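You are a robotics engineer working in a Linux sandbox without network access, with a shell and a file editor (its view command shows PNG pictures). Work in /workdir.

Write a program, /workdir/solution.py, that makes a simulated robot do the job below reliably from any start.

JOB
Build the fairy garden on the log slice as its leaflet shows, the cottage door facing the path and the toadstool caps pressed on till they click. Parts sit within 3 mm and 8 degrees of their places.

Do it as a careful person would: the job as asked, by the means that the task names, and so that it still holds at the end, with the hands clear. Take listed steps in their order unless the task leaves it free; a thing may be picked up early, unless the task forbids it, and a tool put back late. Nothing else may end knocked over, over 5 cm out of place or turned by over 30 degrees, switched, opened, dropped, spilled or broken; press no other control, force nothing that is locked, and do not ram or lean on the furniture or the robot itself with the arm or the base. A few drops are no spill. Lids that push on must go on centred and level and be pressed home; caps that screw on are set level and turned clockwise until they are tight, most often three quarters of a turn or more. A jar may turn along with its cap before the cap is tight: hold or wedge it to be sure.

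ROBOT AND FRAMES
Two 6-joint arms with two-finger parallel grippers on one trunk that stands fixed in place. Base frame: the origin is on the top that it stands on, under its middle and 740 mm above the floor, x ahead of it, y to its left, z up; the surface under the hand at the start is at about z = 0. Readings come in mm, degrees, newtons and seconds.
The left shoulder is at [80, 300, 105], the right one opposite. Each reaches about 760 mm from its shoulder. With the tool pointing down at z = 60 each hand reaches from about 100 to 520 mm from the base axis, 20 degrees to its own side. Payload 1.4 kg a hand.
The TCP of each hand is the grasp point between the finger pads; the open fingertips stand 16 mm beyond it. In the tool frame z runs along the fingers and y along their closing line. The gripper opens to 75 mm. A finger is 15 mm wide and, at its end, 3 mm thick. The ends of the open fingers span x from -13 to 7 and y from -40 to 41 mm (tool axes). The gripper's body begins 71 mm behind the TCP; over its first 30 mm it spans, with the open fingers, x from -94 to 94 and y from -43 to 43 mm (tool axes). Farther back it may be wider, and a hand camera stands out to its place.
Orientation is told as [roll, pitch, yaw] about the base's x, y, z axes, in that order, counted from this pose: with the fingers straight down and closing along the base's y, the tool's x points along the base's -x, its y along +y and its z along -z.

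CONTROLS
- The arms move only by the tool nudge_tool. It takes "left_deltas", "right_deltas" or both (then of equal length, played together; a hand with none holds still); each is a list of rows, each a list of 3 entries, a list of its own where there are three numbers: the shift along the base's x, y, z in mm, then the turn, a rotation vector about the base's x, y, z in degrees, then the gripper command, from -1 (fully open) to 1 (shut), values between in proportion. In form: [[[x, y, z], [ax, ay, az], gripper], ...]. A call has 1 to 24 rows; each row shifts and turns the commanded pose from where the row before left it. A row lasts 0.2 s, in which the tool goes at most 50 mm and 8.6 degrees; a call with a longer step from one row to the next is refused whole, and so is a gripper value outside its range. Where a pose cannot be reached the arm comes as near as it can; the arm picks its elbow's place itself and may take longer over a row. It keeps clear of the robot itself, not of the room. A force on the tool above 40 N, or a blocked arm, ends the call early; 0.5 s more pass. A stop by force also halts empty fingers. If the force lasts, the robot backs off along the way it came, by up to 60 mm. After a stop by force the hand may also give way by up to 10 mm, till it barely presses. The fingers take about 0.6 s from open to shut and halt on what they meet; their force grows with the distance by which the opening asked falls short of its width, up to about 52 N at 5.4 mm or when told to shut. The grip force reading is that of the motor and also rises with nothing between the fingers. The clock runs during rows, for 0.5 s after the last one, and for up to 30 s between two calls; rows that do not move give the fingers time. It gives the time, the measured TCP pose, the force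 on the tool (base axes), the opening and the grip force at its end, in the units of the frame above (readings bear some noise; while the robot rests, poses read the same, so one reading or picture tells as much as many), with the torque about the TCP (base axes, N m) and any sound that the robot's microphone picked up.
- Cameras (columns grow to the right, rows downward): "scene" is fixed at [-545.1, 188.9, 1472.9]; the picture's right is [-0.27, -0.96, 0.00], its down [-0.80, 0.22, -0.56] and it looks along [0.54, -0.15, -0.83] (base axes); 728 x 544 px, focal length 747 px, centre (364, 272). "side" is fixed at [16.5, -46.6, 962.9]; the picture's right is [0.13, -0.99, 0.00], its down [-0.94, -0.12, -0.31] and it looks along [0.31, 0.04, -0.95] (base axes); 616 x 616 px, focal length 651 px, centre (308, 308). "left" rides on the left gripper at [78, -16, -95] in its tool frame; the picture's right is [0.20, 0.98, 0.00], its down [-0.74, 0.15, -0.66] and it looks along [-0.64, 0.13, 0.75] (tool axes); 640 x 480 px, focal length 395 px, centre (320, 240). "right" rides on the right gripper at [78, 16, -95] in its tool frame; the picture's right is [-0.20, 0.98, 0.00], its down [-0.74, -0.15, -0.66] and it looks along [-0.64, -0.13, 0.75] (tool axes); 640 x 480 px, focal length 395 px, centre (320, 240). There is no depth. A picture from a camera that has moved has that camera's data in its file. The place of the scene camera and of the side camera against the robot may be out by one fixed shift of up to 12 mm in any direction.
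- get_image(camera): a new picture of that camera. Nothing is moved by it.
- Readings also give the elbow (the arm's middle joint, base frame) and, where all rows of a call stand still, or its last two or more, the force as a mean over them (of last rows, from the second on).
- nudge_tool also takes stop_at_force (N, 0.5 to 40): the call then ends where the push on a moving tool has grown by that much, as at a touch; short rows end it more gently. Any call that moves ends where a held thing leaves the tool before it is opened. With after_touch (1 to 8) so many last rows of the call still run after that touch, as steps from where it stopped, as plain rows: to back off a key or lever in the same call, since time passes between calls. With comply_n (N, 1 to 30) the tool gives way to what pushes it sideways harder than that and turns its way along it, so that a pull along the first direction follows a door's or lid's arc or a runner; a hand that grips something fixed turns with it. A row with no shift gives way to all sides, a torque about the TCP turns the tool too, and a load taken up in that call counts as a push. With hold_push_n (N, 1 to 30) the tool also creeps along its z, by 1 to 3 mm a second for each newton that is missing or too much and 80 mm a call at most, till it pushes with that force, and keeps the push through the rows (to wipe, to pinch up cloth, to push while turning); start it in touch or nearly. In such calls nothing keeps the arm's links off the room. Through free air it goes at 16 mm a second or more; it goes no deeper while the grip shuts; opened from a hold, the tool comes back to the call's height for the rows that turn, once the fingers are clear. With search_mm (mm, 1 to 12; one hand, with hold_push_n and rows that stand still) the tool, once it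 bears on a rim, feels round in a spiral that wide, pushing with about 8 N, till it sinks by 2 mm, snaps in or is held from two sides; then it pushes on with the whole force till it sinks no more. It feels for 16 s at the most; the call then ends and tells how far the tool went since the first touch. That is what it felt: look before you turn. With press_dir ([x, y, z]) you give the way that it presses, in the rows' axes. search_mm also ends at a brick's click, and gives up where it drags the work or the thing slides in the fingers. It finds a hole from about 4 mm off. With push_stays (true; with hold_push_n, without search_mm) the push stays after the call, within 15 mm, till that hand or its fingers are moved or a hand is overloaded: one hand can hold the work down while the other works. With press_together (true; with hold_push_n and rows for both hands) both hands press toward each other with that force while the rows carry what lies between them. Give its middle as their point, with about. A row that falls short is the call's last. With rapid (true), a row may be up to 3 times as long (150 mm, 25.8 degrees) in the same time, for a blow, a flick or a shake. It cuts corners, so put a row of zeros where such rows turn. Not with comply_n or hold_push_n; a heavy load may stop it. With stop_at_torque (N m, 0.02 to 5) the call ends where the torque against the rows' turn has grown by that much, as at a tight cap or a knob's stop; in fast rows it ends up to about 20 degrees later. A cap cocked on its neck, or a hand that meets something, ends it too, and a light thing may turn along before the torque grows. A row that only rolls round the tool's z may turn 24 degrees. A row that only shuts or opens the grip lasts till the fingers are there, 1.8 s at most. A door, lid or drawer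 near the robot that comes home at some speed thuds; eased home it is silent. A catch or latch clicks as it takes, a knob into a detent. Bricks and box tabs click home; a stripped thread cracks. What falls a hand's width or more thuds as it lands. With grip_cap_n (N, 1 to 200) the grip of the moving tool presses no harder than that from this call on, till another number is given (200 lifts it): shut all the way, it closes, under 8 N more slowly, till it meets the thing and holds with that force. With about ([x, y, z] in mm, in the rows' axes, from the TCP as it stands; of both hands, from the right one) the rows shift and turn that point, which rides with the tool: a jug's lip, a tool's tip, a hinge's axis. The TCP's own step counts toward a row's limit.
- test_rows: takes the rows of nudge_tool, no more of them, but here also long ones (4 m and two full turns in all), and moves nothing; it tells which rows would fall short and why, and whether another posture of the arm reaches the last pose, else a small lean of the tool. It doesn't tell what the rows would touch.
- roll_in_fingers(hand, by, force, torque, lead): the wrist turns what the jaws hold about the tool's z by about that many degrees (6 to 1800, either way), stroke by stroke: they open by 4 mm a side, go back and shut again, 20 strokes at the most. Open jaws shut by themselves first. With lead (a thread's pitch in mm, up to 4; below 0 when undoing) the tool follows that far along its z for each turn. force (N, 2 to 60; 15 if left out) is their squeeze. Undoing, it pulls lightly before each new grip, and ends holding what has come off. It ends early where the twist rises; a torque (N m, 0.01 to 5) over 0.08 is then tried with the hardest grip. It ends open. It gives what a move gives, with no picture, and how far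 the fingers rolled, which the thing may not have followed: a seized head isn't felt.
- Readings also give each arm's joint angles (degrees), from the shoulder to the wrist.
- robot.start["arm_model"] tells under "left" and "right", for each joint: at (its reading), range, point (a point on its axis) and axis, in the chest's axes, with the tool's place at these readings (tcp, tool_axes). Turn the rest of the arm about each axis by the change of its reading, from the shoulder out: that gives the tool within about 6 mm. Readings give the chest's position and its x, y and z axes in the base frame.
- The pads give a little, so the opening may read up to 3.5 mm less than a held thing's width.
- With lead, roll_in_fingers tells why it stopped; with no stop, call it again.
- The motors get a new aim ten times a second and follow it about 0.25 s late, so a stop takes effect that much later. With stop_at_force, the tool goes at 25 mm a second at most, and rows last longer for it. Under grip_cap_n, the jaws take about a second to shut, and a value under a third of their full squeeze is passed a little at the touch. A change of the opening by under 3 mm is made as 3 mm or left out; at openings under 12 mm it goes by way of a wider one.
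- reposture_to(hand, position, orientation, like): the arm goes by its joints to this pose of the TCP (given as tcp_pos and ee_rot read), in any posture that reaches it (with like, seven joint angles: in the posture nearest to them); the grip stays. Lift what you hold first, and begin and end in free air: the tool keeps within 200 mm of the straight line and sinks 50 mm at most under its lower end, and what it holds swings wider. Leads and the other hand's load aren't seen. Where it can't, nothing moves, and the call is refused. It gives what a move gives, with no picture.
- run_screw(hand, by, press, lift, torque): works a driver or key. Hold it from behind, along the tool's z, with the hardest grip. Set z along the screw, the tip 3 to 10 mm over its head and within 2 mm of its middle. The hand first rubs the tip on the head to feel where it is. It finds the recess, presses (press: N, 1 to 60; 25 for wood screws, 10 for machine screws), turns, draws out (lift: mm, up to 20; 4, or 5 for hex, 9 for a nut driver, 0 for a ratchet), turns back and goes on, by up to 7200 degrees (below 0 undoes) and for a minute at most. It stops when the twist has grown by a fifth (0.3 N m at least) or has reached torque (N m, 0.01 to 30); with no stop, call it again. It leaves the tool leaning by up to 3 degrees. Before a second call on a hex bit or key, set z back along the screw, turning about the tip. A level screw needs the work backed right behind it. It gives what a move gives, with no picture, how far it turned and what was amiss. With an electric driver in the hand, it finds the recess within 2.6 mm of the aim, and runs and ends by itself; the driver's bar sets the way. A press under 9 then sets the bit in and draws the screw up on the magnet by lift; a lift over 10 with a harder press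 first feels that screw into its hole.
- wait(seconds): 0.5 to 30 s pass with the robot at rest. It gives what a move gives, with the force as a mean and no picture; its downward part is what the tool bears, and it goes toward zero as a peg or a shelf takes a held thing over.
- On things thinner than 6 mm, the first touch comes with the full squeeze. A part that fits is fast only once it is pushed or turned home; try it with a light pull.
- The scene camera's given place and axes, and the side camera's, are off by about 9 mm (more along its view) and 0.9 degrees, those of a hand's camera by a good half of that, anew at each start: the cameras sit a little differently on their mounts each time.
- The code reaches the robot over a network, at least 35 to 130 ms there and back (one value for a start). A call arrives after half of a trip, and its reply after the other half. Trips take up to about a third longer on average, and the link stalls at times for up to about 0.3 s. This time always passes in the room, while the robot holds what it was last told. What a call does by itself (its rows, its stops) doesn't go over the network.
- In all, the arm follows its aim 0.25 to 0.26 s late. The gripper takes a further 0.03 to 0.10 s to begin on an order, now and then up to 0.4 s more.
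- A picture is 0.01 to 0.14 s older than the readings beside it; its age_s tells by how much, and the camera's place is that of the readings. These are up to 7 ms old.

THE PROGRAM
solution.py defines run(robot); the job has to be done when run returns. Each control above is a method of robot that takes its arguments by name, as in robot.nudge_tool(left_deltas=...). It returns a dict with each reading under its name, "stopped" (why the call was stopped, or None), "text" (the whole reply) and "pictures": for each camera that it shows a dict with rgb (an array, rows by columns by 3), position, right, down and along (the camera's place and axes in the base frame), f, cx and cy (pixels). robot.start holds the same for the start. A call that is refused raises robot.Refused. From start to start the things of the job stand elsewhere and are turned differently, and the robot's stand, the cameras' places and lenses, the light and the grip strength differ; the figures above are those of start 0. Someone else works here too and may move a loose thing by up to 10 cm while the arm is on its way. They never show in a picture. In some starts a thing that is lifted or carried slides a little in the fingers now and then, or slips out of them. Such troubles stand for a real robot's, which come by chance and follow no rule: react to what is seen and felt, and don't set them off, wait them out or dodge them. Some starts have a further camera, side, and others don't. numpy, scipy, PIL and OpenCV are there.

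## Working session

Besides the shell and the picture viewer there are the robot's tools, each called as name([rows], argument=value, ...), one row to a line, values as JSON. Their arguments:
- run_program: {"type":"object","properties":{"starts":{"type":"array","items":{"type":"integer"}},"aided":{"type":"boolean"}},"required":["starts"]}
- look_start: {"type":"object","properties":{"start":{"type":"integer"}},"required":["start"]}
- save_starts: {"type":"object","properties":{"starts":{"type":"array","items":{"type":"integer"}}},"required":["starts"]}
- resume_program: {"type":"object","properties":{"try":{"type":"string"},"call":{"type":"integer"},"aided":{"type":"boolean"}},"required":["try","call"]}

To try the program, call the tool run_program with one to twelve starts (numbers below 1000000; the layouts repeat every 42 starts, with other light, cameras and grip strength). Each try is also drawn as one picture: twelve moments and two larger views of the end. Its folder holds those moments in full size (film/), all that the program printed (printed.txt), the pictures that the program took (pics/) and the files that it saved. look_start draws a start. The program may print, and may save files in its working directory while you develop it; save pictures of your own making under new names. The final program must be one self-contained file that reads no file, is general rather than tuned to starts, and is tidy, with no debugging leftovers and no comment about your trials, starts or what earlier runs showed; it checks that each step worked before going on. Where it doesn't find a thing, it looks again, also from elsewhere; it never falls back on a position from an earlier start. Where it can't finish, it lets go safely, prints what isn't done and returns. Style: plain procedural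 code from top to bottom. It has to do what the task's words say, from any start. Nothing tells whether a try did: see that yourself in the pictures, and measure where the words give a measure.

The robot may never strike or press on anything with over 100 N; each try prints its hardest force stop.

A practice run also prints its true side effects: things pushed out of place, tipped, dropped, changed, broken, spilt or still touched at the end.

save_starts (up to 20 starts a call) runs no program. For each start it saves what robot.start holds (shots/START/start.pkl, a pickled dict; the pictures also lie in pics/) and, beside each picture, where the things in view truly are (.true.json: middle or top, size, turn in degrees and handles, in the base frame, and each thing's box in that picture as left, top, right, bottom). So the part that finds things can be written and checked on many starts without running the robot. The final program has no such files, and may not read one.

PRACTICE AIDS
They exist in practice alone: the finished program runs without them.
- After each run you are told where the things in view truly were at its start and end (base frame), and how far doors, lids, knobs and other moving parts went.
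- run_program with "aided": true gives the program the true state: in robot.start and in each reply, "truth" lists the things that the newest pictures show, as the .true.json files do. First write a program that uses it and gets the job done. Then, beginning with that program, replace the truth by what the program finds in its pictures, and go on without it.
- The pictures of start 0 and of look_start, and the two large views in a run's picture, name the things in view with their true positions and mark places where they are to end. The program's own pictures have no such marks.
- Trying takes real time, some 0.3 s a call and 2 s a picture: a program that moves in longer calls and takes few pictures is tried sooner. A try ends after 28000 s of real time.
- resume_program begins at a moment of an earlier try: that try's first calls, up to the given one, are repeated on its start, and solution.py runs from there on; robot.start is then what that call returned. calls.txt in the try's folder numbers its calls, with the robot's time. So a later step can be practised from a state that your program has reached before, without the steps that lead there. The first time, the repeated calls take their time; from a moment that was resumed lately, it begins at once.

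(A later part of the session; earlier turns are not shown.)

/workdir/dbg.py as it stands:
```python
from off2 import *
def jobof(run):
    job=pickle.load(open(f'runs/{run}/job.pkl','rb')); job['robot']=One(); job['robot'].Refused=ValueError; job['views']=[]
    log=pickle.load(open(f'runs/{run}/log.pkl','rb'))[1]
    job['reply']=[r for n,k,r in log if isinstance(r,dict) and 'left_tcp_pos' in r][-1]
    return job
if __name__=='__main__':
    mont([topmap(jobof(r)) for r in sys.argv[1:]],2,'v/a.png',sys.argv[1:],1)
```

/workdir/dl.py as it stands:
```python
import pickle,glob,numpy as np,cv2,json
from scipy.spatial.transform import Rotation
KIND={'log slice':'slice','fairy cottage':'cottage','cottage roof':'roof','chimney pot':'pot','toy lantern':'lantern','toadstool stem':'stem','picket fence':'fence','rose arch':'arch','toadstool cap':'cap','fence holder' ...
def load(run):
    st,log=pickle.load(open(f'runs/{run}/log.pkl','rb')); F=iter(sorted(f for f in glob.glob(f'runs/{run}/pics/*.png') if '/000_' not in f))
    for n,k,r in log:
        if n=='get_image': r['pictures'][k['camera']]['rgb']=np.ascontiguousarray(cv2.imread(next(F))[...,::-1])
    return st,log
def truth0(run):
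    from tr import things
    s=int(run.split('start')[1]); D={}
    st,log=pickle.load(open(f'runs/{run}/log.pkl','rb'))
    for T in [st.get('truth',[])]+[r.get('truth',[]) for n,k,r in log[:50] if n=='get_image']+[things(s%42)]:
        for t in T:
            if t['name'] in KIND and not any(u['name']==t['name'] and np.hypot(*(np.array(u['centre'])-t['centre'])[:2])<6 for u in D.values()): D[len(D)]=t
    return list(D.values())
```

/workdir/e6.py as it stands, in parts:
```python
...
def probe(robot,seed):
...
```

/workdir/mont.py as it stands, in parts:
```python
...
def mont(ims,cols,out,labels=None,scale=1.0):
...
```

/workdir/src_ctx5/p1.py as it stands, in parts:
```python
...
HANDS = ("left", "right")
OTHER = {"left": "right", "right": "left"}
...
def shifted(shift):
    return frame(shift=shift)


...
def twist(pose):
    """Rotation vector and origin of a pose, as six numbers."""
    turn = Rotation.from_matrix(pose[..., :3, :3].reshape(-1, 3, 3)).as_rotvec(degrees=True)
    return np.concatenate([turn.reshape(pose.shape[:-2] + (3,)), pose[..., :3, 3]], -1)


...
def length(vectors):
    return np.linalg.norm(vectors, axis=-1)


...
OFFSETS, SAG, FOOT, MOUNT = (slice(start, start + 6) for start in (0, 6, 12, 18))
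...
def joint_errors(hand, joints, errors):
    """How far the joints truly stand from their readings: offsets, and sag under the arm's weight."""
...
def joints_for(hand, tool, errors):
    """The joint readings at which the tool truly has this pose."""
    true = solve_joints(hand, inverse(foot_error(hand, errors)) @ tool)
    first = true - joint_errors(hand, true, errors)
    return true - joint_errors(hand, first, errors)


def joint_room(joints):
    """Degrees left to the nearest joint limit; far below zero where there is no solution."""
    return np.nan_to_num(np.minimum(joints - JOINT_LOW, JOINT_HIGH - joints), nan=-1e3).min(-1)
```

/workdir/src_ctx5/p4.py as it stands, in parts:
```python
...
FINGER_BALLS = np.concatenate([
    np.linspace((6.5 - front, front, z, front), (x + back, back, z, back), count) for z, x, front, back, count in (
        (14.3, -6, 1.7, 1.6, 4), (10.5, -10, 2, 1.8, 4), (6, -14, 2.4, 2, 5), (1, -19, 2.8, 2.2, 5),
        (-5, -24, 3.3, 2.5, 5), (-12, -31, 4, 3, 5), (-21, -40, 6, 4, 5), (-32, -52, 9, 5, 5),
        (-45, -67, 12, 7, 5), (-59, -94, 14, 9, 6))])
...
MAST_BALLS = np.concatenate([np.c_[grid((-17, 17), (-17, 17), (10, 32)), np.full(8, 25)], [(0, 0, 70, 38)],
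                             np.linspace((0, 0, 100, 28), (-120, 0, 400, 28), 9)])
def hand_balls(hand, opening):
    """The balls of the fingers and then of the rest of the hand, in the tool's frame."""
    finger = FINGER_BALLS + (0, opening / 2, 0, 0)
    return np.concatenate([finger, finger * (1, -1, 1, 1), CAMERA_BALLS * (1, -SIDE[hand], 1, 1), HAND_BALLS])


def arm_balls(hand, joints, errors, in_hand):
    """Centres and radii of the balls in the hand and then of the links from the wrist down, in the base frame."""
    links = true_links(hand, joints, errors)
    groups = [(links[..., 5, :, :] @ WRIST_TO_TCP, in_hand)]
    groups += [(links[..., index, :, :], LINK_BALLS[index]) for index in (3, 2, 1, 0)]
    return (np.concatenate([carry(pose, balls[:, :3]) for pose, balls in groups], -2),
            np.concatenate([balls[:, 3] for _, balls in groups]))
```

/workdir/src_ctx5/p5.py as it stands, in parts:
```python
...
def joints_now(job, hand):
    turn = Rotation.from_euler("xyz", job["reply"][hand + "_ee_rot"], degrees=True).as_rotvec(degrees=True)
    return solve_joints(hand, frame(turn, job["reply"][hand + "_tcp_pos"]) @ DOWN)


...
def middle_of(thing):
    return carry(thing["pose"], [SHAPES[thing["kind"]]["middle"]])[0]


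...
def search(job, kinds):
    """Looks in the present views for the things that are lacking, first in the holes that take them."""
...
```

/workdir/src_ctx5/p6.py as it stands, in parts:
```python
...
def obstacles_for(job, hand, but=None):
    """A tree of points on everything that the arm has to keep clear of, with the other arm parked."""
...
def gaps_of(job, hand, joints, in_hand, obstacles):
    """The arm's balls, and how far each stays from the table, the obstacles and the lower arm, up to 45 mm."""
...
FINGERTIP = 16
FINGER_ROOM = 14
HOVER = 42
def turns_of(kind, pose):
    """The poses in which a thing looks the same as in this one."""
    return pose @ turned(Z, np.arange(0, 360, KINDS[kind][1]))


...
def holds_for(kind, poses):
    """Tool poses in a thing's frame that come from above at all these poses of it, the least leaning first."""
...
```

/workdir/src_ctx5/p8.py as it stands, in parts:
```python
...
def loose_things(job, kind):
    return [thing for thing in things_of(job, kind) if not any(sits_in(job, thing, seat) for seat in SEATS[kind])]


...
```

```bash
cd /workdir && cat > t3.py <<'E'
from dbg import *
for run in ('015_start12','015_start4'):
    job=jobof(run); print(run,[ (t['kind'],middle_of(t).round()) for t in job['things'] if t['kind']=='stem'])
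    t=loose_things(job,'stem')[0]; print(twist(t['pose']))
    for hand in HANDS:
        ob=obstacles_for(job,hand,t); n=0
        for cost,hold,width in holds_for('stem',(t['pose'],)):
            tools=turns_of('stem',t['pose'])@hold
            joints = joints_for(hand, shifted(np.outer((0, 14, HOVER), Z))[:, None] @ tools, job["errors"][hand])
            room = joint_room(joints).min(0)
            able = np.flatnonzero((room > 3) & (abs(tools[:, 2, 1]) < 0.12) & (np.ptp(joints, axis=0).max(1) < 35))
            if len(able):
                in_hand = hand_balls(hand, min(width + FINGER_ROOM, 75))
                _, radii, gaps = gaps_of(job, hand, joints[:, able], in_hand, ob)
                margins = 2 + 0.045 * np.hypot(in_hand[:, 0], in_hand[:, 2] - FINGERTIP)
                ratios = gaps.min(0) / np.pad(margins, (0, len(radii) - len(margins)), constant_values=12)
                b=ratios.min(1).argmax(); k=ratios[b].argmin()
                n+=1
                if n%3==0: print(hand,'lean %.0f'%np.degrees(np.arcsin(-tools[able[b]][2,0])),len(able),'best ratio %.2f'%ratios[b].min(),'ball',k,len(in_hand),in_hand[k] if k<len(in_hand) else '',joints[0,able[b]].round())
E
python t3.py
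```

```text
015_start12 [('stem', array([108., 262.,  24.])), ('stem', array([ 240., -126.,   50.])), ('stem', array([ 291., -150.,   50.]))]
[  0.     0.     1.82 107.98 261.6    0.  ]
left lean 3 16 best ratio -3.39 ball 102 119 [  87.  -18. -105.   22.] [ 33. -43. 151.  64.  89.   6.]
left lean 15 12 best ratio -4.50 ball 113 119 [ -8.   0. -78.  16.] [ 36. -60. 154.  67.  91.   8.]
left lean -6 16 best ratio -2.99 ball 0 119 [ 4.8 16.7 14.3  1.7] [ 25. -32. 149.  64.  88.  12.]
left lean 24 8 best ratio -6.19 ball 112 119 [ -8. -30. -78.  16.] [ 18. -69. 155.  72.  74. -37.]
left lean -15 17 best ratio -3.50 ball 102 119 [  87.  -18. -105.   22.] [ 32. -19. 146.  64.  88.   4.]
left lean 33 2 best ratio -7.87 ball 113 119 [ -8.   0. -78.  16.] [-17. -78. 156.  81.  61. -55.]
left lean -27 18 best ratio -3.03 ball 102 119 [  87.  -18. -105.   22.] [ 32.  -5. 142.  65.  88.   3.]
left lean -36 20 best ratio -2.65 ball 102 119 [  87.  -18. -105.   22.] [ 31.   5. 138.  67.  88.   3.]
left lean -45 22 best ratio -2.73 ball 102 119 [  87.  -18. -105.   22.] [ 42.  15. 135.  69.  91.  -1.]
left lean -54 22 best ratio -2.30 ball 49 119 [  4.8 -16.7  14.3   1.7] [ 42.  25. 132.  72.  91.  -0.]
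left lean -63 22 best ratio -3.40 ball 97 119 [-85. -24. -59.   9.] [ 42.  34. 129.  75.  91.  -0.]
right lean 36 6 best ratio -1.02 ball 46 119 [-54.  26. -59.  11.] [ 79.  51.  54.  44.  66. -34.]
right lean 45 8 best ratio -0.15 ball 91 119 [-60. -22. -45.   7.] [ 76.  52.  55.  44.  51. -49.]
right lean 54 8 best ratio 0.42 ball 102 119 [  87.   18. -105.   22.] [ 76.  40.  83.  11.  54. -28.]
right lean 60 9 best ratio -1.25 ball 102 119 [  87.   18. -105.   22.] [ 82.  32. 103. -17.  82.  -2.]
right lean -51 2 best ratio -1.90 ball 104 119 [-80.   0. -78.  16.] [ 68.  66.  44.  60.  38. 102.]
right lean -57 2 best ratio -1.97 ball 48 119 [-85.  24. -59.   9.] [ 67.  66.  47.  55.  32. 102.]
right lean -66 2 best ratio -4.09 ball 97 119 [-85. -24. -59.   9.] [102.  69.  48.  52. 155. -98.]
015_start4 [('stem', array([180., 365.,   8.])), ('stem', array([411.,  91.,  50.])), ('stem', array([354., 100.,  50.]))]
[ 69.71 -74.16 -70.38 203.45 363.51   9.23]
left lean 6 1 best ratio -1.81 ball 102 119 [  87.  -18. -105.   22.] [-27. -23. 147.  54.  87. -29.]
left lean 12 1 best ratio -1.86 ball 102 119 [  87.  -18. -105.   22.] [-31. -30. 150.  53.  83. -32.]
left lean -9 1 best ratio -1.93 ball 108 119 [-55.  30. -78.  16.] [-21.  -6. 139.  59.  93. -22.]
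left lean -12 1 best ratio -2.09 ball 108 119 [-55.  30. -78.  16.] [-20.  -3. 137.  61.  94. -21.]
left lean -15 1 best ratio -1.85 ball 108 119 [-55.  30. -78.  16.] [-19.  -0. 135.  62.  95. -20.]
left lean -18 1 best ratio -1.54 ball 46 119 [-54.  26. -59.  11.] [-18.   3. 134.  64.  96. -19.]
left lean -21 1 best ratio -1.91 ball 111 119 [-32.  30. -78.  16.] [-18.   6. 132.  65.  97. -18.]
left lean -24 1 best ratio -2.11 ball 111 119 [-32.  30. -78.  16.] [-17.   9. 130.  67.  98. -17.]
left lean -27 1 best ratio -2.25 ball 111 119 [-32.  30. -78.  16.] [-16.  13. 128.  68.  98. -16.]
left lean -30 1 best ratio -2.21 ball 111 119 [-32.  30. -78.  16.] [-16.  16. 127.  70.  99. -15.]
left lean 45 1 best ratio -0.40 ball 102 119 [  87.  -18. -105.   22.] [-76. -50. 162.  61.  46. -74.]
left lean 48 1 best ratio -0.74 ball 112 119 [ -8. -30. -78.  16.] [-82. -47. 162.  63.  43. -82.]
left lean 51 1 best ratio -1.13 ball 112 119 [ -8. -30. -78.  16.] [-88. -44. 162.  65.  39. -90.]
left lean 54 1 best ratio -1.47 ball 112 119 [ -8. -30. -78.  16.] [ -94.  -39.  163.   67.   37. -100.]
left lean -45 1 best ratio -2.65 ball 108 119 [-55.  30. -78.  16.] [-119.  -12.  165.   56.   53.   51.]
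left lean -54 1 best ratio -3.55 ball 48 119 [-85.  24. -59.   9.] [-126.    6.  164.   52.   51.   38.]
left lean -63 1 best ratio -5.87 ball 97 119 [-85. -24. -59.   9.] [-130.   24.  161.   50.   49.   28.]
```

```bash
cd /workdir && python - <<'E'
from dbg import *
for run in ('015_start12','015_start4'):
    job=jobof(run); 
    st,log=pickle.load(open(f'runs/{run}/log.pkl','rb'))
    D={}
    for n,k,r in log:
        if n=='get_image':
            for t in r.get('truth',[]):
                if 'stem' in t['name'] or 'slice' in t['name'] or 'holder' in t['name']: D[t['name']+str(np.round(t['centre'],-1))]=t['centre']
    print(D)
    print([(t['kind'],middle_of(t).round()) for t in job['things'] if t['kind'] in ('stem','slice','peg holder')], job['errors']['left'][FOOT],job['errors']['right'][FOOT])
ims=[cv2.imread(f'shots/{s}/pics/'+[f for f in os.listdir(f'shots/{s}/pics') if f.endswith('scene.png')][0])[...,::-1] for s in (12,4,8,41)]
mont(ims,2,'v/a.png',[12,4,8,41],1)
E
```

```text
{'log slice[330. -70.  20.]': [328.0, -72.0, 23.0], 'toadstool stem[340. 100.  20.]': [343.0, 104.0, 24.0], 'toadstool stem[ 70. 140.  20.]': [69.0, 136.0, 24.0], 'toadstool stem[120. 260.  20.]': [124.0, 263.0, 24.0], 'peg holder[240. 200.  10.]': [242.0, 205.0, 10.0], 'fence holder[ 450. -280.   10.]': [453.0, -283.0, 10.0], 'toadstool stem[340. 100.  60.]': [342.0, 104.0, 60.0], 'toadstool stem[ 260. -120.   90.]': [258.0, -123.0, 94.0], 'toadstool stem[ 250. -130.   60.]': [253.0, -126.0, 65.0], 'toadstool stem[ 250. -130.   50.]': [254.0, -126.0, 51.0], 'toadstool stem[ 70. 130.  60.]': [67.0, 133.0, 60.0], 'toadstool stem[ 300. -150.   90.]': [304.0, -154.0, 93.0], 'toadstool stem[ 300. -150.   70.]': [303.0, -152.0, 66.0], 'toadstool stem[ 300. -150.   50.]': [303.0, -152.0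, 51.0]}
[('slice', array([315., -70.,  26.])), ('peg holder', array([226., 205.,  10.])), ('stem', array([108., 262.,  24.])), ('stem', array([ 240., -126.,   50.])), ('stem', array([ 291., -150.,   50.]))] [ 0.31 -1.05  0.12  1.92 -2.12 -3.81] [ 0.05 -0.86  0.12 -2.97  0.6  -1.41]
{'log slice[350.  30.  20.]': [351.0, 27.0, 23.0], 'toadstool stem[170. 370.  10.]': [166.0, 374.0, 8.0], 'toadstool stem[240. 490.  20.]': [241.0, 489.0, 24.0], 'toadstool stem[160. 190.  20.]': [162.0, 188.0, 24.0], 'peg holder[230. 310.  10.]': [228.0, 308.0, 10.0], 'fence holder[ 450. -180.   10.]': [448.0, -182.0, 10.0], 'toadstool stem[240. 490.  60.]': [240.0, 488.0, 63.0], 'toadstool stem[400. 110.  90.]': [404.0, 106.0, 94.0], 'toadstool stem[410. 100.  70.]': [406.0, 101.0, 67.0], 'toadstool stem[400. 100.  60.]': [404.0, 101.0, 65.0], 'toadstool stem[400. 100.  50.]': [404.0, 102.0, 51.0], 'toadstool stem[160. 190.  60.]': [162.0, 188.0, 64.0], 'toadstool stem[350. 110.  90.]': [348.0, 108.0, 94.0], 'toadstool stem[350. 110.  70.]': [349.0, 110.0, 68.0], 'toadstool stem[350. 110.  60.]': [349.0, 111.0, 65.0], 'toadstool stem[350. 110.  50.]': [348.0, 111.0, 51.0]}
[('slice', array([357.,  17.,  26.])), ('peg holder', array([240., 300.,  10.])), ('stem', array([180., 365.,   8.])), ('stem', array([411.,  91.,  50.])), ('stem', array([354., 100.,  50.]))] [ 0.01 -1.18 -0.16  1.11 -6.44  0.92] [ 0.09 -0.51 -0.07  4.95 -0.89  0.43]
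```

View /workdir/v/a.png

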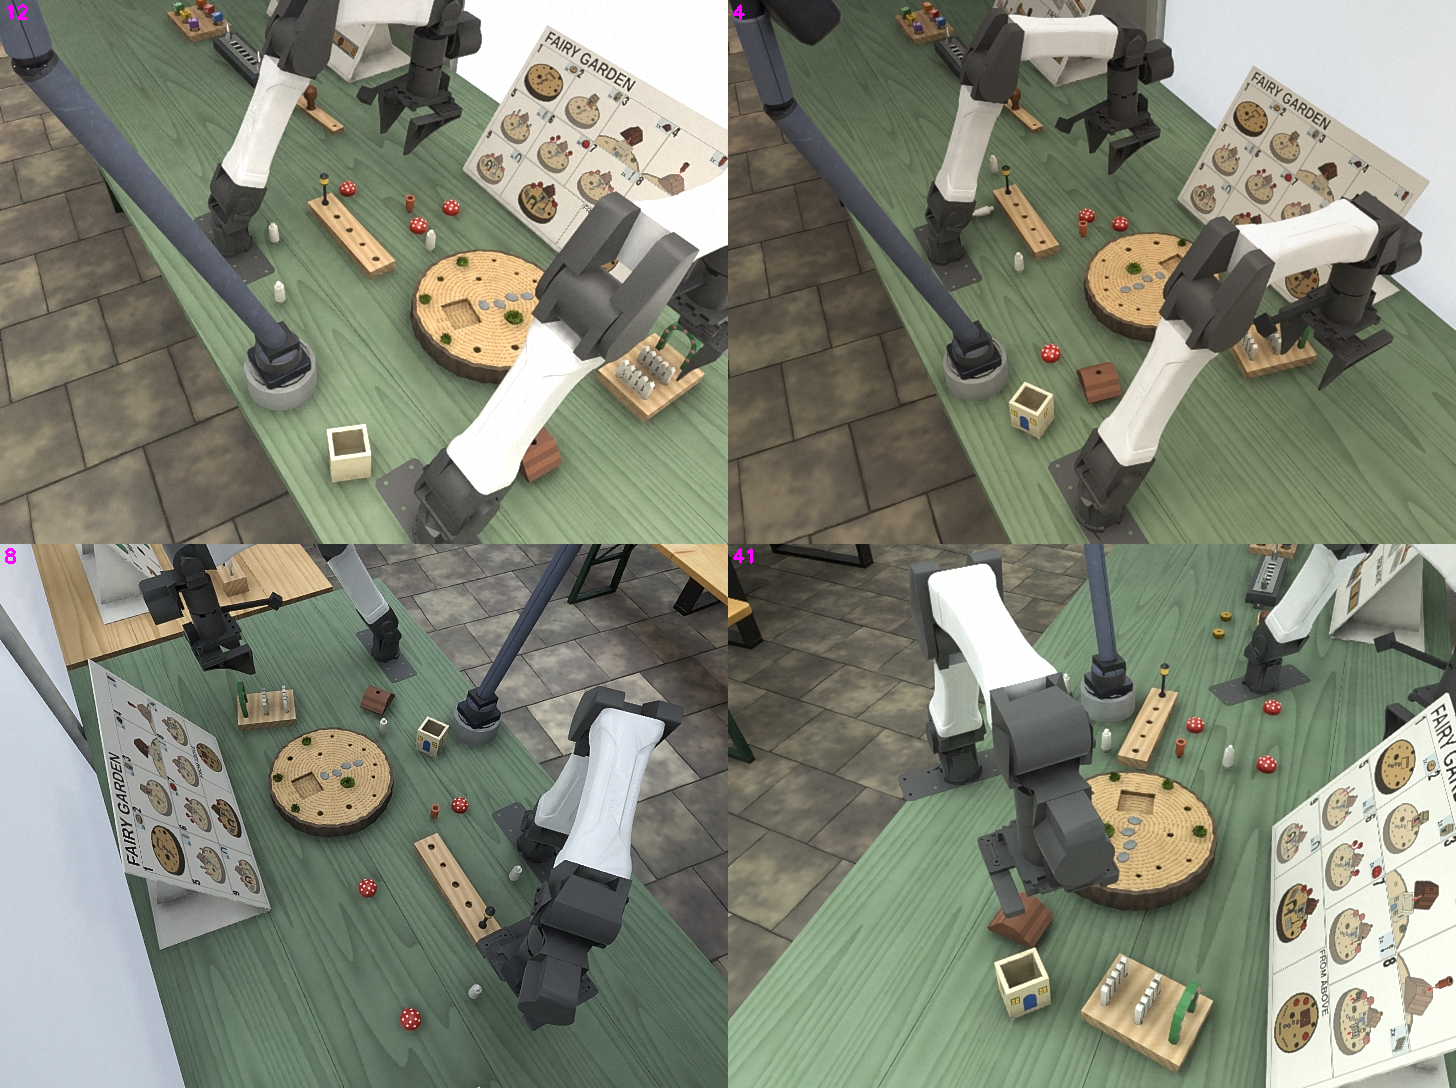

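```bash
cd /workdir && python - <<'E'
import pickle,glob,collections,re
C=collections.Counter()
for f in glob.glob('runs/0*/log.pkl')+glob.glob('runs/0*/probe.pkl'):
    try:
        d=pickle.load(open(f,'rb')); st,log=d
        for n,k,r in log:
            if n=='test_rows':
                t=r if isinstance(r,str) else r['text']
                C[re.sub(r'[-\d.]+','#',re.sub(r'(\d+, )+','',t))[:500]]+=1
            elif isinstance(r,dict) and any('out of reach' in k for k in r): C[f[5:16]+str({k:v for k,v in r.items() if 'reach' in k})[:600]]+=1
    except Exception as e: pass
for k,v in C.most_common(30): print(v,k)
E
grep -rl test_rows --include=*.py . | head -20; ls runs
```

```text
1329 every row is in reach
5 009_start6/{'left hand out of reach, approached as far as the arm can': "row 1 (row 1: the arm would meet the robot's body; short by 10.0 mm and 1.0 degrees)"}
2 010_start4/{'right hand out of reach, approached as far as the arm can': "row 1 (row 1: the arm would meet the robot's body; short by 7.0 mm and 0.0 degrees)"}
2 009_start6/{'left hand out of reach, approached as far as the arm can': "row 1 (row 1: the arm would meet the robot's body; short by 9.0 mm and 0.0 degrees)"}
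2 009_start6/{'left hand out of reach, approached as far as the arm can': "row 1 (row 1: the arm would meet the robot's body; short by 10.0 mm and 0.0 degrees)"}
1 008_start6/{'left hand out of reach, approached as far as the arm can': 'row 13 (row 13: the arm would meet the other arm; short by 5.0 mm and 1.0 degrees)'}
1 008_start6/{'right hand out of reach, approached as far as the arm can': 'row 1 (row 1: the arm would meet the other arm; short by 16.0 mm and 6.0 degrees)'}
1 008_start6/{'right hand out of reach, approached as far as the arm can': 'row 1 (row 1: the arm would meet the other arm; short by 7.0 mm and 6.0 degrees)'}
1 008_start6/{'right hand out of reach, approached as far as the arm can': 'row 1 (row 1: the arm would meet the other arm; short by 24.0 mm and 3.0 degrees)'}
1 008_start6/{'right hand out of reach, approached as far as the arm can': 'row 1 (row 1: the arm would meet the other arm; short by 12.0 mm and 5.0 degrees)'}
1 010_start4/{'right hand out of reach, approached as far as the arm can': "row 4 (row 4: the arm would meet the robot's body; short by 9.0 mm and 0.0 degrees)"}
1 007_start4/{'left hand out of reach, approached as far as the arm can': 'row 1 (row 1: joint 6 at its end (1 is at the shoulder); short by 16.0 mm and 5.0 degrees)'}
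1 007_start4/{'right hand out of reach, approached as far as the arm can': "row 1 (row 1: the arm would meet the robot's body; short by 14.0 mm and 0.0 degrees)"}
1 015_start1/{'right hand out of reach, approached as far as the arm can': "row 3 (row 3: the arm would meet the robot's body; short by 7.0 mm and 0.0 degrees)"}
1 015_start1/{'right hand out of reach, approached as far as the arm can': "row 3 (row 3: the arm would meet the robot's body; short by 4.0 mm and 0.0 degrees)"}
1 015_start1/{'right hand out of reach, approached as far as the arm can': "row 4 (row 4: the arm would meet the robot's body; short by 8.0 mm and 0.0 degrees)"}
1 015_start1/{'right hand out of reach, approached as far as the arm can': "row 4 (row 4: the arm would meet the robot's body; short by 5.0 mm and 0.0 degrees)"}
1 015_start3/{'right hand out of reach, approached as far as the arm can': "row 4 (row 4: the arm would meet the robot's body; short by 5.0 mm and 0.0 degrees)"}
1 009_start6/{'left hand out of reach, approached as far as the arm can': "row 7 (row 7: the arm would meet the robot's body; short by 9.0 mm and 1.0 degrees)"}
1 009_start6/{'left hand out of reach, approached as far as the arm can': "row 1 (row 1: the arm would meet the robot's body; short by 8.0 mm and 0.0 degrees)"}
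1 009_start6/{'left hand out of reach, approached as far as the arm can': "row 1 (row 1: the arm would meet the robot's body; short by 9.0 mm and 1.0 degrees)"}
1 009_start6/{'left hand out of reach, approached as far as the arm can': 'row 4 (row 4: joint 4 at its end (1 is at the shoulder); short by 5.0 mm and 1.0 degrees)'}
1 005_start23{'right hand out of reach, approached as far as the arm can': 'row 2 (row 2: joint 4 at its end (1 is at the shoulder); short by 24.0 mm and 0.0 degrees)'}
1 005_start23{'right hand out of reach, approached as far as the arm can': 'row 5 (row 5: joint 4 at its end (1 is at the shoulder); short by 16.0 mm and 2.0 degrees)'}
1 005_start23{'right hand out of reach, approached as far as the arm can': 'row 1 (row 1: joint 4 at its end (1 is at the shoulder); short by 7.0 mm and 6.0 degrees)'}
./src_ctx5/p6.py
./src/p6.py
./solution.py
./off2.py
./e1.py
./e6.py
./runs/015_start12/solution.py
./runs/015_start11/solution.py
./runs/014_start6/solution.py
./runs/015_start0/solution.py
./runs/010_start5/solution.py
./runs/014_start5/solution.py
./runs/010_start7/solution.py
./runs/015_start6/solution.py
./runs/015_start8/solution.py
./runs/010_start6/solution.py
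./runs/010_start4/solution.py
./runs/015_start7/solution.py
./runs/015_start2/solution.py
./runs/015_start9/solution.py
002_start1
005_start23
006_start4
006_start6
007_start4
008_start6
009_start6
010_start4
010_start5
010_start6
010_start7
011_start0
011_start1
011_start14
011_start17
011_start19
011_start2
011_start21
011_start24
011_start3
011_start30
011_start34
011_start4
012_start3
012_start4
013_start3
013_start45
014_start5
014_start6
015_start0
015_start1
015_start10
015_start11
015_start12
015_start2
015_start3
015_start4
015_start6
015_start7
015_start8
015_start9
```

```bash
cd /workdir && cat e6.py | head -60; ls runs/006_start4 runs/002_start1; grep -h -i "posture" runs/*/printed.txt runs/*/*.txt 2>/dev/null | cut -c1-420 | sort | uniq | awk 'NR%7==1' | head -12
```

```text
def tgt(S,xy,z,yaw): 
    Rs=Rz(np.radians(S[2])); return np.array([S[0],S[1],0])+Rs@[xy[0],xy[1],z],Rs@Rz(np.radians(yaw))
def extra(r): return [l for l in r['text'].split('\n') if not l.startswith(('left_','right_','chest','time_s','left joints','right joints'))]
def probe(robot,seed):
    rng=np.random.default_rng(seed); D=[]; t0=time.time()
    for k in range(260):
        h=('left','right')[k%2]
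        while True:
            m=k%3
            if m==0: a=rng.uniform(-150,100)*SG[h]; r=rng.uniform(60,220); p=np.array([60+r*np.cos(np.radians(a)),300*SG[h]+r*np.sin(np.radians(a)),rng.uniform(15,200)])
            elif m==1: p=np.array([rng.uniform(-150,140),rng.uniform(-60,150)*SG[h],rng.uniform(15,200)])
            else: p=np.array([rng.uniform(-100,350),rng.uniform(-330,0)*SG[h],rng.uniform(15,250)])
            R=tool(azim(h,p),rng.uniform(-35,50),rng.uniform(-115,115),rng.uniform(-25,25))
            if ok(h,p,R): break
        pc,Rc=pose(h); q0=ik(h,pc,Rc); q1=ik(h,p,R); rows=[]; Q=[]
        for t in 1-(1-np.arange(1,25)/24)**1.6:
            q=q0+(q1-q0)*t; a,A=fk(h,q); rows.append([list(a-pc),list(vr(A@Rc.T)),-1]); pc,Rc=a,A; Q.append(q)
        try: r=robot.test_rows(**{h+'_deltas':rows})
        except robot.Refused as e: say(e); continue
        o='left' if h=='right' else 'right'
        D.append((h,np.array(Q),r['text'],qr(G.last,o)))
    say('probe time',time.time()-t0); pickle.dump(D,open('probe.pkl','wb'))
def run(robot):
    init(robot); T=robot.start['truth']; sl=[t for t in T if t['name']=='log slice'][0]['centre']
    n={332:6,351:4}.get(int(sl[0]))
    if n is None:
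        for h in SG: jgoto(h,*fk(h,[-10,-50,110,40,90,0]))
        return probe(robot,int(sl[0]))
    G.cal=CAL[n]
    home={h:(np.array([260,380*SG[h],200.]),ee2R([0,-15,0])) for h in SG}
    for h in SG: jgoto(h,*home[h])
    S={6:(332,40,-89.85),4:(351,27,-84.12)}[n]
    ST=[(-69.3,61),(-83.6,7.3),(77.3,52.5)]
    O=[(2.5,0),(0,-3),(-2.5,1.5),(0,0)]
    if n==6: jobs=[('left','toadstool stem',0,38,36,None,ST[1],38,None,-11,10,O),('left','toadstool cap',0,18,55,None,ST[1],74,None,-8,25,O[:1]),
      ('left','toadstool stem',1,38,36,None,ST[0],38,None,-11,10,O[3:]),('left','toadstool cap',1,18,55,None,ST[0],74,None,-8,25,O[3:]),
      ('left','toy lantern',0,80,36,None,(56.9,-5.1),38,None,-11,10,O[1:]),('right','picket fence',0,48,68,(90,270),(66.55,-58.15),38,(27.7,207.7),-11,10,O[1:])]
    else: jobs=[('right','fairy cottage',0,55,75,(0,90,180,270),(1.2,52.6),38,(0,),-8,10,O),
      ('right','cottage roof',0,29,75,(0,180),(1.2,52.6),90,(0,180),-6,10,O),
      ('left','chimney pot',0,31,40,None,(1.2,52.6),122,None,-10,10,O)]
    for h,name,k,z,w,yaws,xy,zt,yt,dz,fm,offs in jobs:
        t=[t for t in T if t['name']==name][k]; p=np.array(t['centre'][:2]+[z*1.]); foot=t['foot_top_z'][0]
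        opts=[]
        for lean in (10,0,-10,-20,20,28):
          for y in ([t['yaw']+y for y in yaws] if yaws else [azim(h,p)]):
            R=tool(y,lean)
            for y2 in (yt or [0]):
                P,Q=tgt(S,xy,zt+z-foot,y2)
                R2=Q@Rz(-np.radians(t['yaw']))@R if yaws else tool(azim(h,P),lean)
                L=[inv(h,*x) for x in ((p,R),(p+[0,0,45],R),(P+[0,0,15],R2),(P+[0,0,dz],R2))]
                if all(ok(h,*x) for x in L): opts.append((abs(lean-8)*5+sum(abs(ik(h,*x)[5]) for x in L)/4,R,P,R2,lean))
        if not opts: say('no way',name); continue
        _,R,P,R2,lean=min(opts,key=lambda o:o[0]); say('=====',name,k,lean,P)
        def high(p,R):
            for l in range(0,50,5):
                a=azim(h,p); A=rv(-l*np.array([-np.sin(np.radians(a)),np.cos(np.radians(a)),0]))@R
                if ok(h,*inv(h,np.r_[p[:2],215],A)): return np.r_[p[:2],215],A
        tgo(h,*high(p,R),grip=1-w/37.5); tgo(h,p+[0,0,45],R); snap(h); lin(h,p,R,step=10,n=3)
        grip(h,0); snap(h); lin(h,p+[0,0,45],R,n=1,step=10)
        tgo(h,*high(p,R)); tgo(h,*high(P,R2)); tgo(h,P+[0,0,14],R2)
runs/002_start1:
pics

runs/006_start4:
calls.txt
film
film.png
log.pkl
pics
printed.txt
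solution.py
{'stopped': None, 'text': 'right hand would fall short: row 1, 2 (row 1: joint 4 at its end (1 is at the shoulder); short by 49.0 mm and 0.0 degrees; no clear posture reaches the last pose from here)', 'right hand would fall short': 'row 1, 2 (row 1: joint 4 at its end (1 is at the shoulder); short by 49.0 mm and 0.0 degrees; no clear posture reaches the last pose from here)', 'truth': [{'name': 'log slice', 'centre'
```

```bash
cd /workdir && python - <<'E'
import pickle,re,collections
C=collections.Counter()
for s in (5,7):
    D=pickle.load(open(f'runs/010_start{s}/probe.pkl','rb'))
    for h,Q,t,o in D: C[re.sub(r'[-\d.]+','#',re.sub(r'(\d+, )+','',t.replace('left','H').replace('right','H')))[:500]]+=1
    print([t for h,Q,t,o in D if 'short' in t][:3])
for k,v in C.most_common(30): print(v,k)
E
```

```text
["right hand would fall short: row 19, 20, 21, 22, 23, 24 (row 19: the arm would meet the robot's body; short by 13.0 mm and 4.0 degrees; no clear posture reaches the last pose from here)", "right hand would fall short: row 18, 19, 20, 21, 22, 23, 24 (row 18: the arm would meet the robot's body; short by 6.0 mm and 1.0 degrees; no clear posture reaches the last pose from here)", "left hand would fall short: row 20, 21, 22, 23 (row 20: the arm would meet the robot's body; short by 9.0 mm and 2.0 degrees; no clear posture reaches the last pose from here; it does with the tool turned by [9.0, -12.0, -2.0] degrees about the base axes)"]
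["left hand would fall short: row 22, 23, 24 (row 22: the arm would meet the robot's body; short by 13.0 mm and 2.0 degrees; no clear posture reaches the last pose from here; it does with the tool turned by [14.0, -5.0, 0.0] degrees about the base axes)", 'left hand would fall short: row 18, 19, 20, 21, 22, 23, 24 (row 18: the arm would meet the other arm; short by 18.0 mm and 1.0 degrees; no clear posture reaches the last pose from here)', "left hand would fall short: row 16, 17, 18, 19, 20, 21, 22, 23 (row 16: the arm would meet the robot's body; short by 14.0 mm and 3.0 degrees; no clear posture reaches the last pose from here; it does with the tool turned by [15.0, -1.0, 0.0] degrees about the base axes)"]
288 every row is in reach
92 H hand would fall short: row # (row #: the arm would meet the robot's body; short by # mm and # degrees; no clear posture reaches the last pose from here; it does with the tool turned by [#] degrees about the base axes)
84 H hand would fall short: row # (row #: the arm would meet the robot's body; short by # mm and # degrees; no clear posture reaches the last pose from here)
36 H hand would fall short: row # (row #: the arm would meet the robot's body; short by # mm and # degrees; another posture of the arm reaches the last pose)
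10 H hand would fall short: row # (row #: the arm would meet the other arm; short by # mm and # degrees; no clear posture reaches the last pose from here)
10 H hand would fall short: row # (row #: the arm would meet the other arm; short by # mm and # degrees; no clear posture reaches the last pose from here; it does with the tool turned by [#] degrees about the base axes)
```

```bash
cd /workdir && cat base.py | head -60; cat > t4.py <<'E'
from off2 import *
import re
E0=np.zeros(24)
D=[d for s in (5,7) for d in pickle.load(open(f'runs/010_start{s}/probe.pkl','rb'))]
print(D[0][1][-1],D[0][3])
E
python t4.py
```

```text
import numpy as np, pickle, time
from scipy.spatial.transform import Rotation as Rot
R0=np.diag([-1.,1.,-1.])
def ee2R(e): return Rot.from_euler('xyz',e,degrees=True).as_matrix()@R0
def R2ee(R): return Rot.from_matrix(R@R0.T).as_euler('xyz',degrees=True)
def rv(v): return Rot.from_rotvec(np.radians(v)).as_matrix()
def vr(R): return np.degrees(Rot.from_matrix(R).as_rotvec())
class S: pass
G=S(); G.log=[]; 
def init(robot):
    G.robot=robot; G.last=robot.start; G.grip={'left':-1.,'right':-1.}
def pose(h): return np.array(G.last[h+'_tcp_pos']),ee2R(G.last[h+'_ee_rot'])
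def call(name,**kw):
    r=getattr(G.robot,name)(**kw)
    if 'left_tcp_pos' in r: G.last=r
    G.log.append((name,kw,r))
    return r
def rel(h,dp,dr=(0,0,0),grip=None,step=30,rstep=7,still=0,**kw):
    if grip is not None: G.grip[h]=grip
    dp=np.array(dp,float);dr=np.array(dr,float)
    n=max(1,int(np.ceil(max(np.linalg.norm(dp)/step,np.linalg.norm(dr)/rstep))))
    rows=[[list(dp/n),list(dr/n),G.grip[h]]]*n+[[[0,0,0],[0,0,0],G.grip[h]]]*still
    while rows:
        r=call('nudge_tool',**{h+'_deltas':rows[:24]},**kw); rows=rows[24:]
        if r['stopped']: print('STOP',r['stopped']); break
    return r
def goto(h,p,R,**kw):
    p0,Rc=pose(h)
    return rel(h,np.array(p)-p0,vr(R@Rc.T),**kw)
def show(h,tag=''):
    r=G.last
    say(tag,r['time_s'],r[h+'_tcp_pos'],r[h+'_ee_rot'],'F',r[h+'_contact_force'],'w',r[h+'_grip_width'],r[h+'_gripper_force'],'q',r[h+'_joint angles'],r['stopped'])
def snap(c): return call('get_image',camera=c)
def save(): pickle.dump((G.robot.start,G.log),open('log.pkl','wb'))
LO=np.array([-148,-88,2,-88,2,-118.]);HI=np.array([173,118,175,88,178,118.])
SG={'left':1,'right':-1}
def Rx(a): c,s=np.cos(a),np.sin(a); return np.array([[1,0,0],[0,c,-s],[0,s,c]])
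def Ry(a): c,s=np.cos(a),np.sin(a); return np.array([[c,0,s],[0,1,0],[-s,0,c]])
def Rz(a): c,s=np.cos(a),np.sin(a); return np.array([[c,-s,0],[s,c,0],[0,0,1]])
L3=74.5;TX=44.;TZ=166.
def fk(h,q):
    sg=SG[h]; q=np.radians(q)
    R=Rz(-sg*q[0]); p=np.array([60,300.*sg,105])+R@[20,0,0]
    R=R@Ry(q[1]); p=p+R@[0,0,264]
    R=R@Ry(q[2]); p=p+R@[-60,0,245]
    R=R@Ry(q[3]); p=p+R@[0,0,L3]
    R=R@Rx(-sg*(q[4]-np.pi/2))@Rz(-sg*q[5])
    return p+R@[TX,0,TZ],R
def ik(h,p,R):
    sg=SG[h]
    W=np.array(p)-R@[TX,0,TZ]-[60,300*sg,105]
    az=np.arctan2(W[1],W[0]); r=np.hypot(W[0],W[1])-20
    M=Rz(-az)@R; z=M[:,2]
    th=np.arctan2(z[0],z[2])%(2*np.pi); b=-np.arcsin(np.clip(z[1],-1,1))
    N=Rx(-b)@Ry(-th)@M; g=np.arctan2(N[1,0],N[0,0])
    u,v=r-L3*np.sin(th),W[2]-L3*np.cos(th)
    l2=np.hypot(60,245); c=(u*u+v*v-264**2-l2**2)/(2*264*l2)
    if abs(c)>1: return None
    e=np.arccos(c); q2=np.arctan2(u,v)-np.arctan2(l2*np.sin(e),264+l2*c); q3=e+np.arctan2(60,245)
    return np.degrees([-sg*az,q2,q3,th-q2-q3,np.pi/2-sg*b,-sg*g])
[-31.85 -52.04 134.2   60.29  79.38 -51.87] [ -9.58 -49.93 110.    40.03  90.51   0.16]
```

```bash
cd /workdir && cat > t4.py <<'E'
from off2 import *
import re
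E0=np.zeros(24)
D=[d for s in (5,7) for d in pickle.load(open(f'runs/010_start{s}/probe.pkl','rb'))]
def feats(h,Q,o,opening=75):
    ih=hand_balls(h,opening); c,r=arm_balls(h,Q,E0,ih); n=len(ih); nf=2*len(FINGER_BALLS)
    G={'fing':slice(0,nf),'cam':slice(nf,nf+5),'hand':slice(nf+5,n),'wrist':slice(n,n+3),'fore':slice(n+3,n+9),'upper':slice(n+9,n+15)}
    oc,orr=arm_balls(OTHER[h],o,E0,hand_balls(OTHER[h],75))
    T={'ownfoot':(c[:,-3:],r[-3:]),'ownupper':(c[:,-9:-3],r[-9:-3]),'mastfoot':(MAST_BALLS[None,:9,:3],MAST_BALLS[:9,3]),'pole':(MAST_BALLS[None,9:,:3],MAST_BALLS[9:,3]),'ofoot':(oc[None,-3:],orr[-3:]),'oarm':(oc[None,:-3],orr[:-3])}
    F={}
    for g,s in G.items():
        for t,(tc,tr) in T.items():
            if t.startswith('own') and g in('fore','upper'): continue
            F[g+'-'+t]=(length(c[:,s,None]-tc[:,None])-r[s,None]-tr).min((1,2))
    return F
if __name__=='__main__':
    free=[];blk=[]
    for h,Q,t,o in D:
        F=feats(h,Q,o); K=list(F); M=np.array(list(F.values())).T
        k=int(re.search(r'row (\d+)',t)[1])-1 if 'short' in t else 24
        free.append(M[:k].min(0))
        if k<24: blk.append((M[k],M[k-1],'other' in t.split(';')[0],h,Q[k]))
    free=np.array(free); lo=np.sort(free,0)[:3].T
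    B=np.array([b[0] for b in blk]); j=(B-lo[:,1]).argmin(1)
    for i,k in enumerate(K): print('%16s'%k,'lowest free',lo[i].round(),'blocked at',np.sort(B[j==i,i]).round().astype(int)[::max(1,(j==i).sum()//14)],(j==i).sum())
E
python t4.py
```

```text
    fing-ownfoot lowest free [5. 5. 7.] blocked at [-4  0  1  1  1  3  3  6  8  8 24 34 42] 13
   fing-ownupper lowest free [17. 20. 24.] blocked at [15 16 33] 3
   fing-mastfoot lowest free [-4. -4. -3.] blocked at [-16 -16 -15 -15 -12 -12 -10 -10  -9  -9  -8  -8  -8  -7  -7  -3   0   0   0   4] 20
       fing-pole lowest free [-7. -6. -6.] blocked at [-34 -21 -18 -14 -14 -13 -11 -10  -8  -8  -7  -5  -4  -1   3] 85
      fing-ofoot lowest free [5. 5. 6.] blocked at [-3  1] 2
       fing-oarm lowest free [-17.   2.   4.] blocked at [-21 -14 -12 -10   0   3   3  12  17] 9
     cam-ownfoot lowest free [-9. -7. -7.] blocked at [-16 -15 -15 -12 -11 -11 -10  -9  -8  -8  -7  -6  -6  -4  -3  -1   0   1   1   2   2   5  18] 23
    cam-ownupper lowest free [-13. -11. -10.] blocked at [-16 -14 -13 -11  -8  -6  -5  -1   0] 9
    cam-mastfoot lowest free [-8. -4. -1.] blocked at [-6] 1
        cam-pole lowest free [-17. -17. -16.] blocked at [-34 -31 -27 -26 -26 -26 -25 -25 -23 -18 -18 -18 -16 -13] 14
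       cam-ofoot lowest free [ 2. 70. 70.] blocked at [-15  68] 2
        cam-oarm lowest free [11. 17. 45.] blocked at [] 0
    hand-ownfoot lowest free [ 8. 13. 18.] blocked at [ 6 17 18 35] 4
   hand-ownupper lowest free [37. 37. 39.] blocked at [33 34 45 48 50 66 68 73] 8
   hand-mastfoot lowest free [3. 4. 9.] blocked at [-9 -7] 2
       hand-pole lowest free [-9. -8. -6.] blocked at [-25 -18 -13 -13 -13 -12 -11 -11  -7  -5  -4  -3  -3] 13
      hand-ofoot lowest free [33. 37. 38.] blocked at [16 20 48] 3
       hand-oarm lowest free [11. 12. 16.] blocked at [17 40] 2
   wrist-ownfoot lowest free [ 7. 17. 19.] blocked at [12] 1
  wrist-ownupper lowest free [28. 34. 36.] blocked at [41] 1
  wrist-mastfoot lowest free [55. 58. 62.] blocked at [53 60 95] 3
      wrist-pole lowest free [-14.  -9.  -7.] blocked at [-17] 1
     wrist-ofoot lowest free [35. 69. 77.] blocked at [] 0
      wrist-oarm lowest free [-7. -5.  7.] blocked at [-7] 1
   fore-mastfoot lowest free [102. 106. 115.] blocked at [89 99] 2
       fore-pole lowest free [-9. 10. 10.] blocked at [-24  -1   2   3   4  10] 6
      fore-ofoot lowest free [116. 146. 148.] blocked at [113] 1
       fore-oarm lowest free [62. 76. 81.] blocked at [] 0
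  upper-mastfoot lowest free [ 87. 126. 146.] blocked at [ 80 123] 2
      upper-pole lowest free [36. 48. 62.] blocked at [] 0
     upper-ofoot lowest free [311. 335. 338.] blocked at [327] 1
      upper-oarm lowest free [297. 303. 307.] blocked at [] 0
```

```bash
cd /workdir && cat > t5.py <<'E'
from t4 import *
from dbg import jobof
for run in ('015_start1','015_start3'):
    job=jobof(run); st,log=pickle.load(open(f'runs/{run}/log.pkl','rb'))
    for n,k,r in log:
        if isinstance(r,dict) and any('out of reach' in x for x in r):
            job['reply']=r; q=joints_now(job,'right'); o=joints_now(job,'left')
            F=feats('right',q[None],o,r['right_grip_width']); print(run,q.round(),r['right_grip_width'],sorted((round(float(v[0])),k) for k,v in F.items())[:4])
            F=feats('right',(q+joint_errors('right',q,job['errors']['right']))[None],o,r['right_grip_width']); print('   true',sorted((round(float(v[0])),k) for k,v in F.items())[:4],job['errors']['right'][FOOT])
E
python t5.py
```

```text
015_start1 [ 91.  27.  85.  43.  72. -36.] 69.1 [(24, 'fing-oarm'), (33, 'hand-oarm'), (35, 'wrist-oarm'), (53, 'fing-ofoot')]
   true [(30, 'wrist-oarm'), (31, 'fing-oarm'), (39, 'hand-oarm'), (47, 'cam-mastfoot')] [ 0.18 -1.38  0.05  4.26 -1.17 -3.43]
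015_start1 [ 90.  22.  93.  34.  67. -36.] 69.1 [(33, 'fing-oarm'), (45, 'hand-oarm'), (54, 'cam-mastfoot'), (57, 'wrist-oarm')]
   true [(39, 'fing-oarm'), (43, 'cam-mastfoot'), (48, 'cam-pole'), (50, 'hand-oarm')] [ 0.18 -1.38  0.05  4.26 -1.17 -3.43]
015_start1 [ 88.  19. 101.  24.  63. -36.] 69.1 [(43, 'fing-oarm'), (50, 'cam-mastfoot'), (56, 'hand-oarm'), (58, 'cam-pole')]
   true [(39, 'cam-mastfoot'), (47, 'fing-oarm'), (49, 'cam-pole'), (50, 'fing-mastfoot')] [ 0.18 -1.38  0.05  4.26 -1.17 -3.43]
015_start1 [ 87.  17. 108.  15.  60. -34.] 69.1 [(46, 'cam-mastfoot'), (51, 'fing-mastfoot'), (52, 'fing-pole'), (53, 'fing-oarm')]
   true [(36, 'cam-mastfoot'), (42, 'fing-mastfoot'), (46, 'fing-pole'), (51, 'cam-pole')] [ 0.18 -1.38  0.05  4.26 -1.17 -3.43]
015_start3 [-76. -13. 133.  77.  81.  28.] 58.0 [(18, 'fing-ownfoot'), (37, 'fing-ownupper'), (42, 'hand-ownfoot'), (45, 'hand-ownupper')]
   true [(14, 'fing-ownfoot'), (34, 'fing-ownupper'), (39, 'hand-ownfoot'), (42, 'hand-ownupper')] [ 0.01 -1.19 -0.02 13.7  -2.72  0.26]
```

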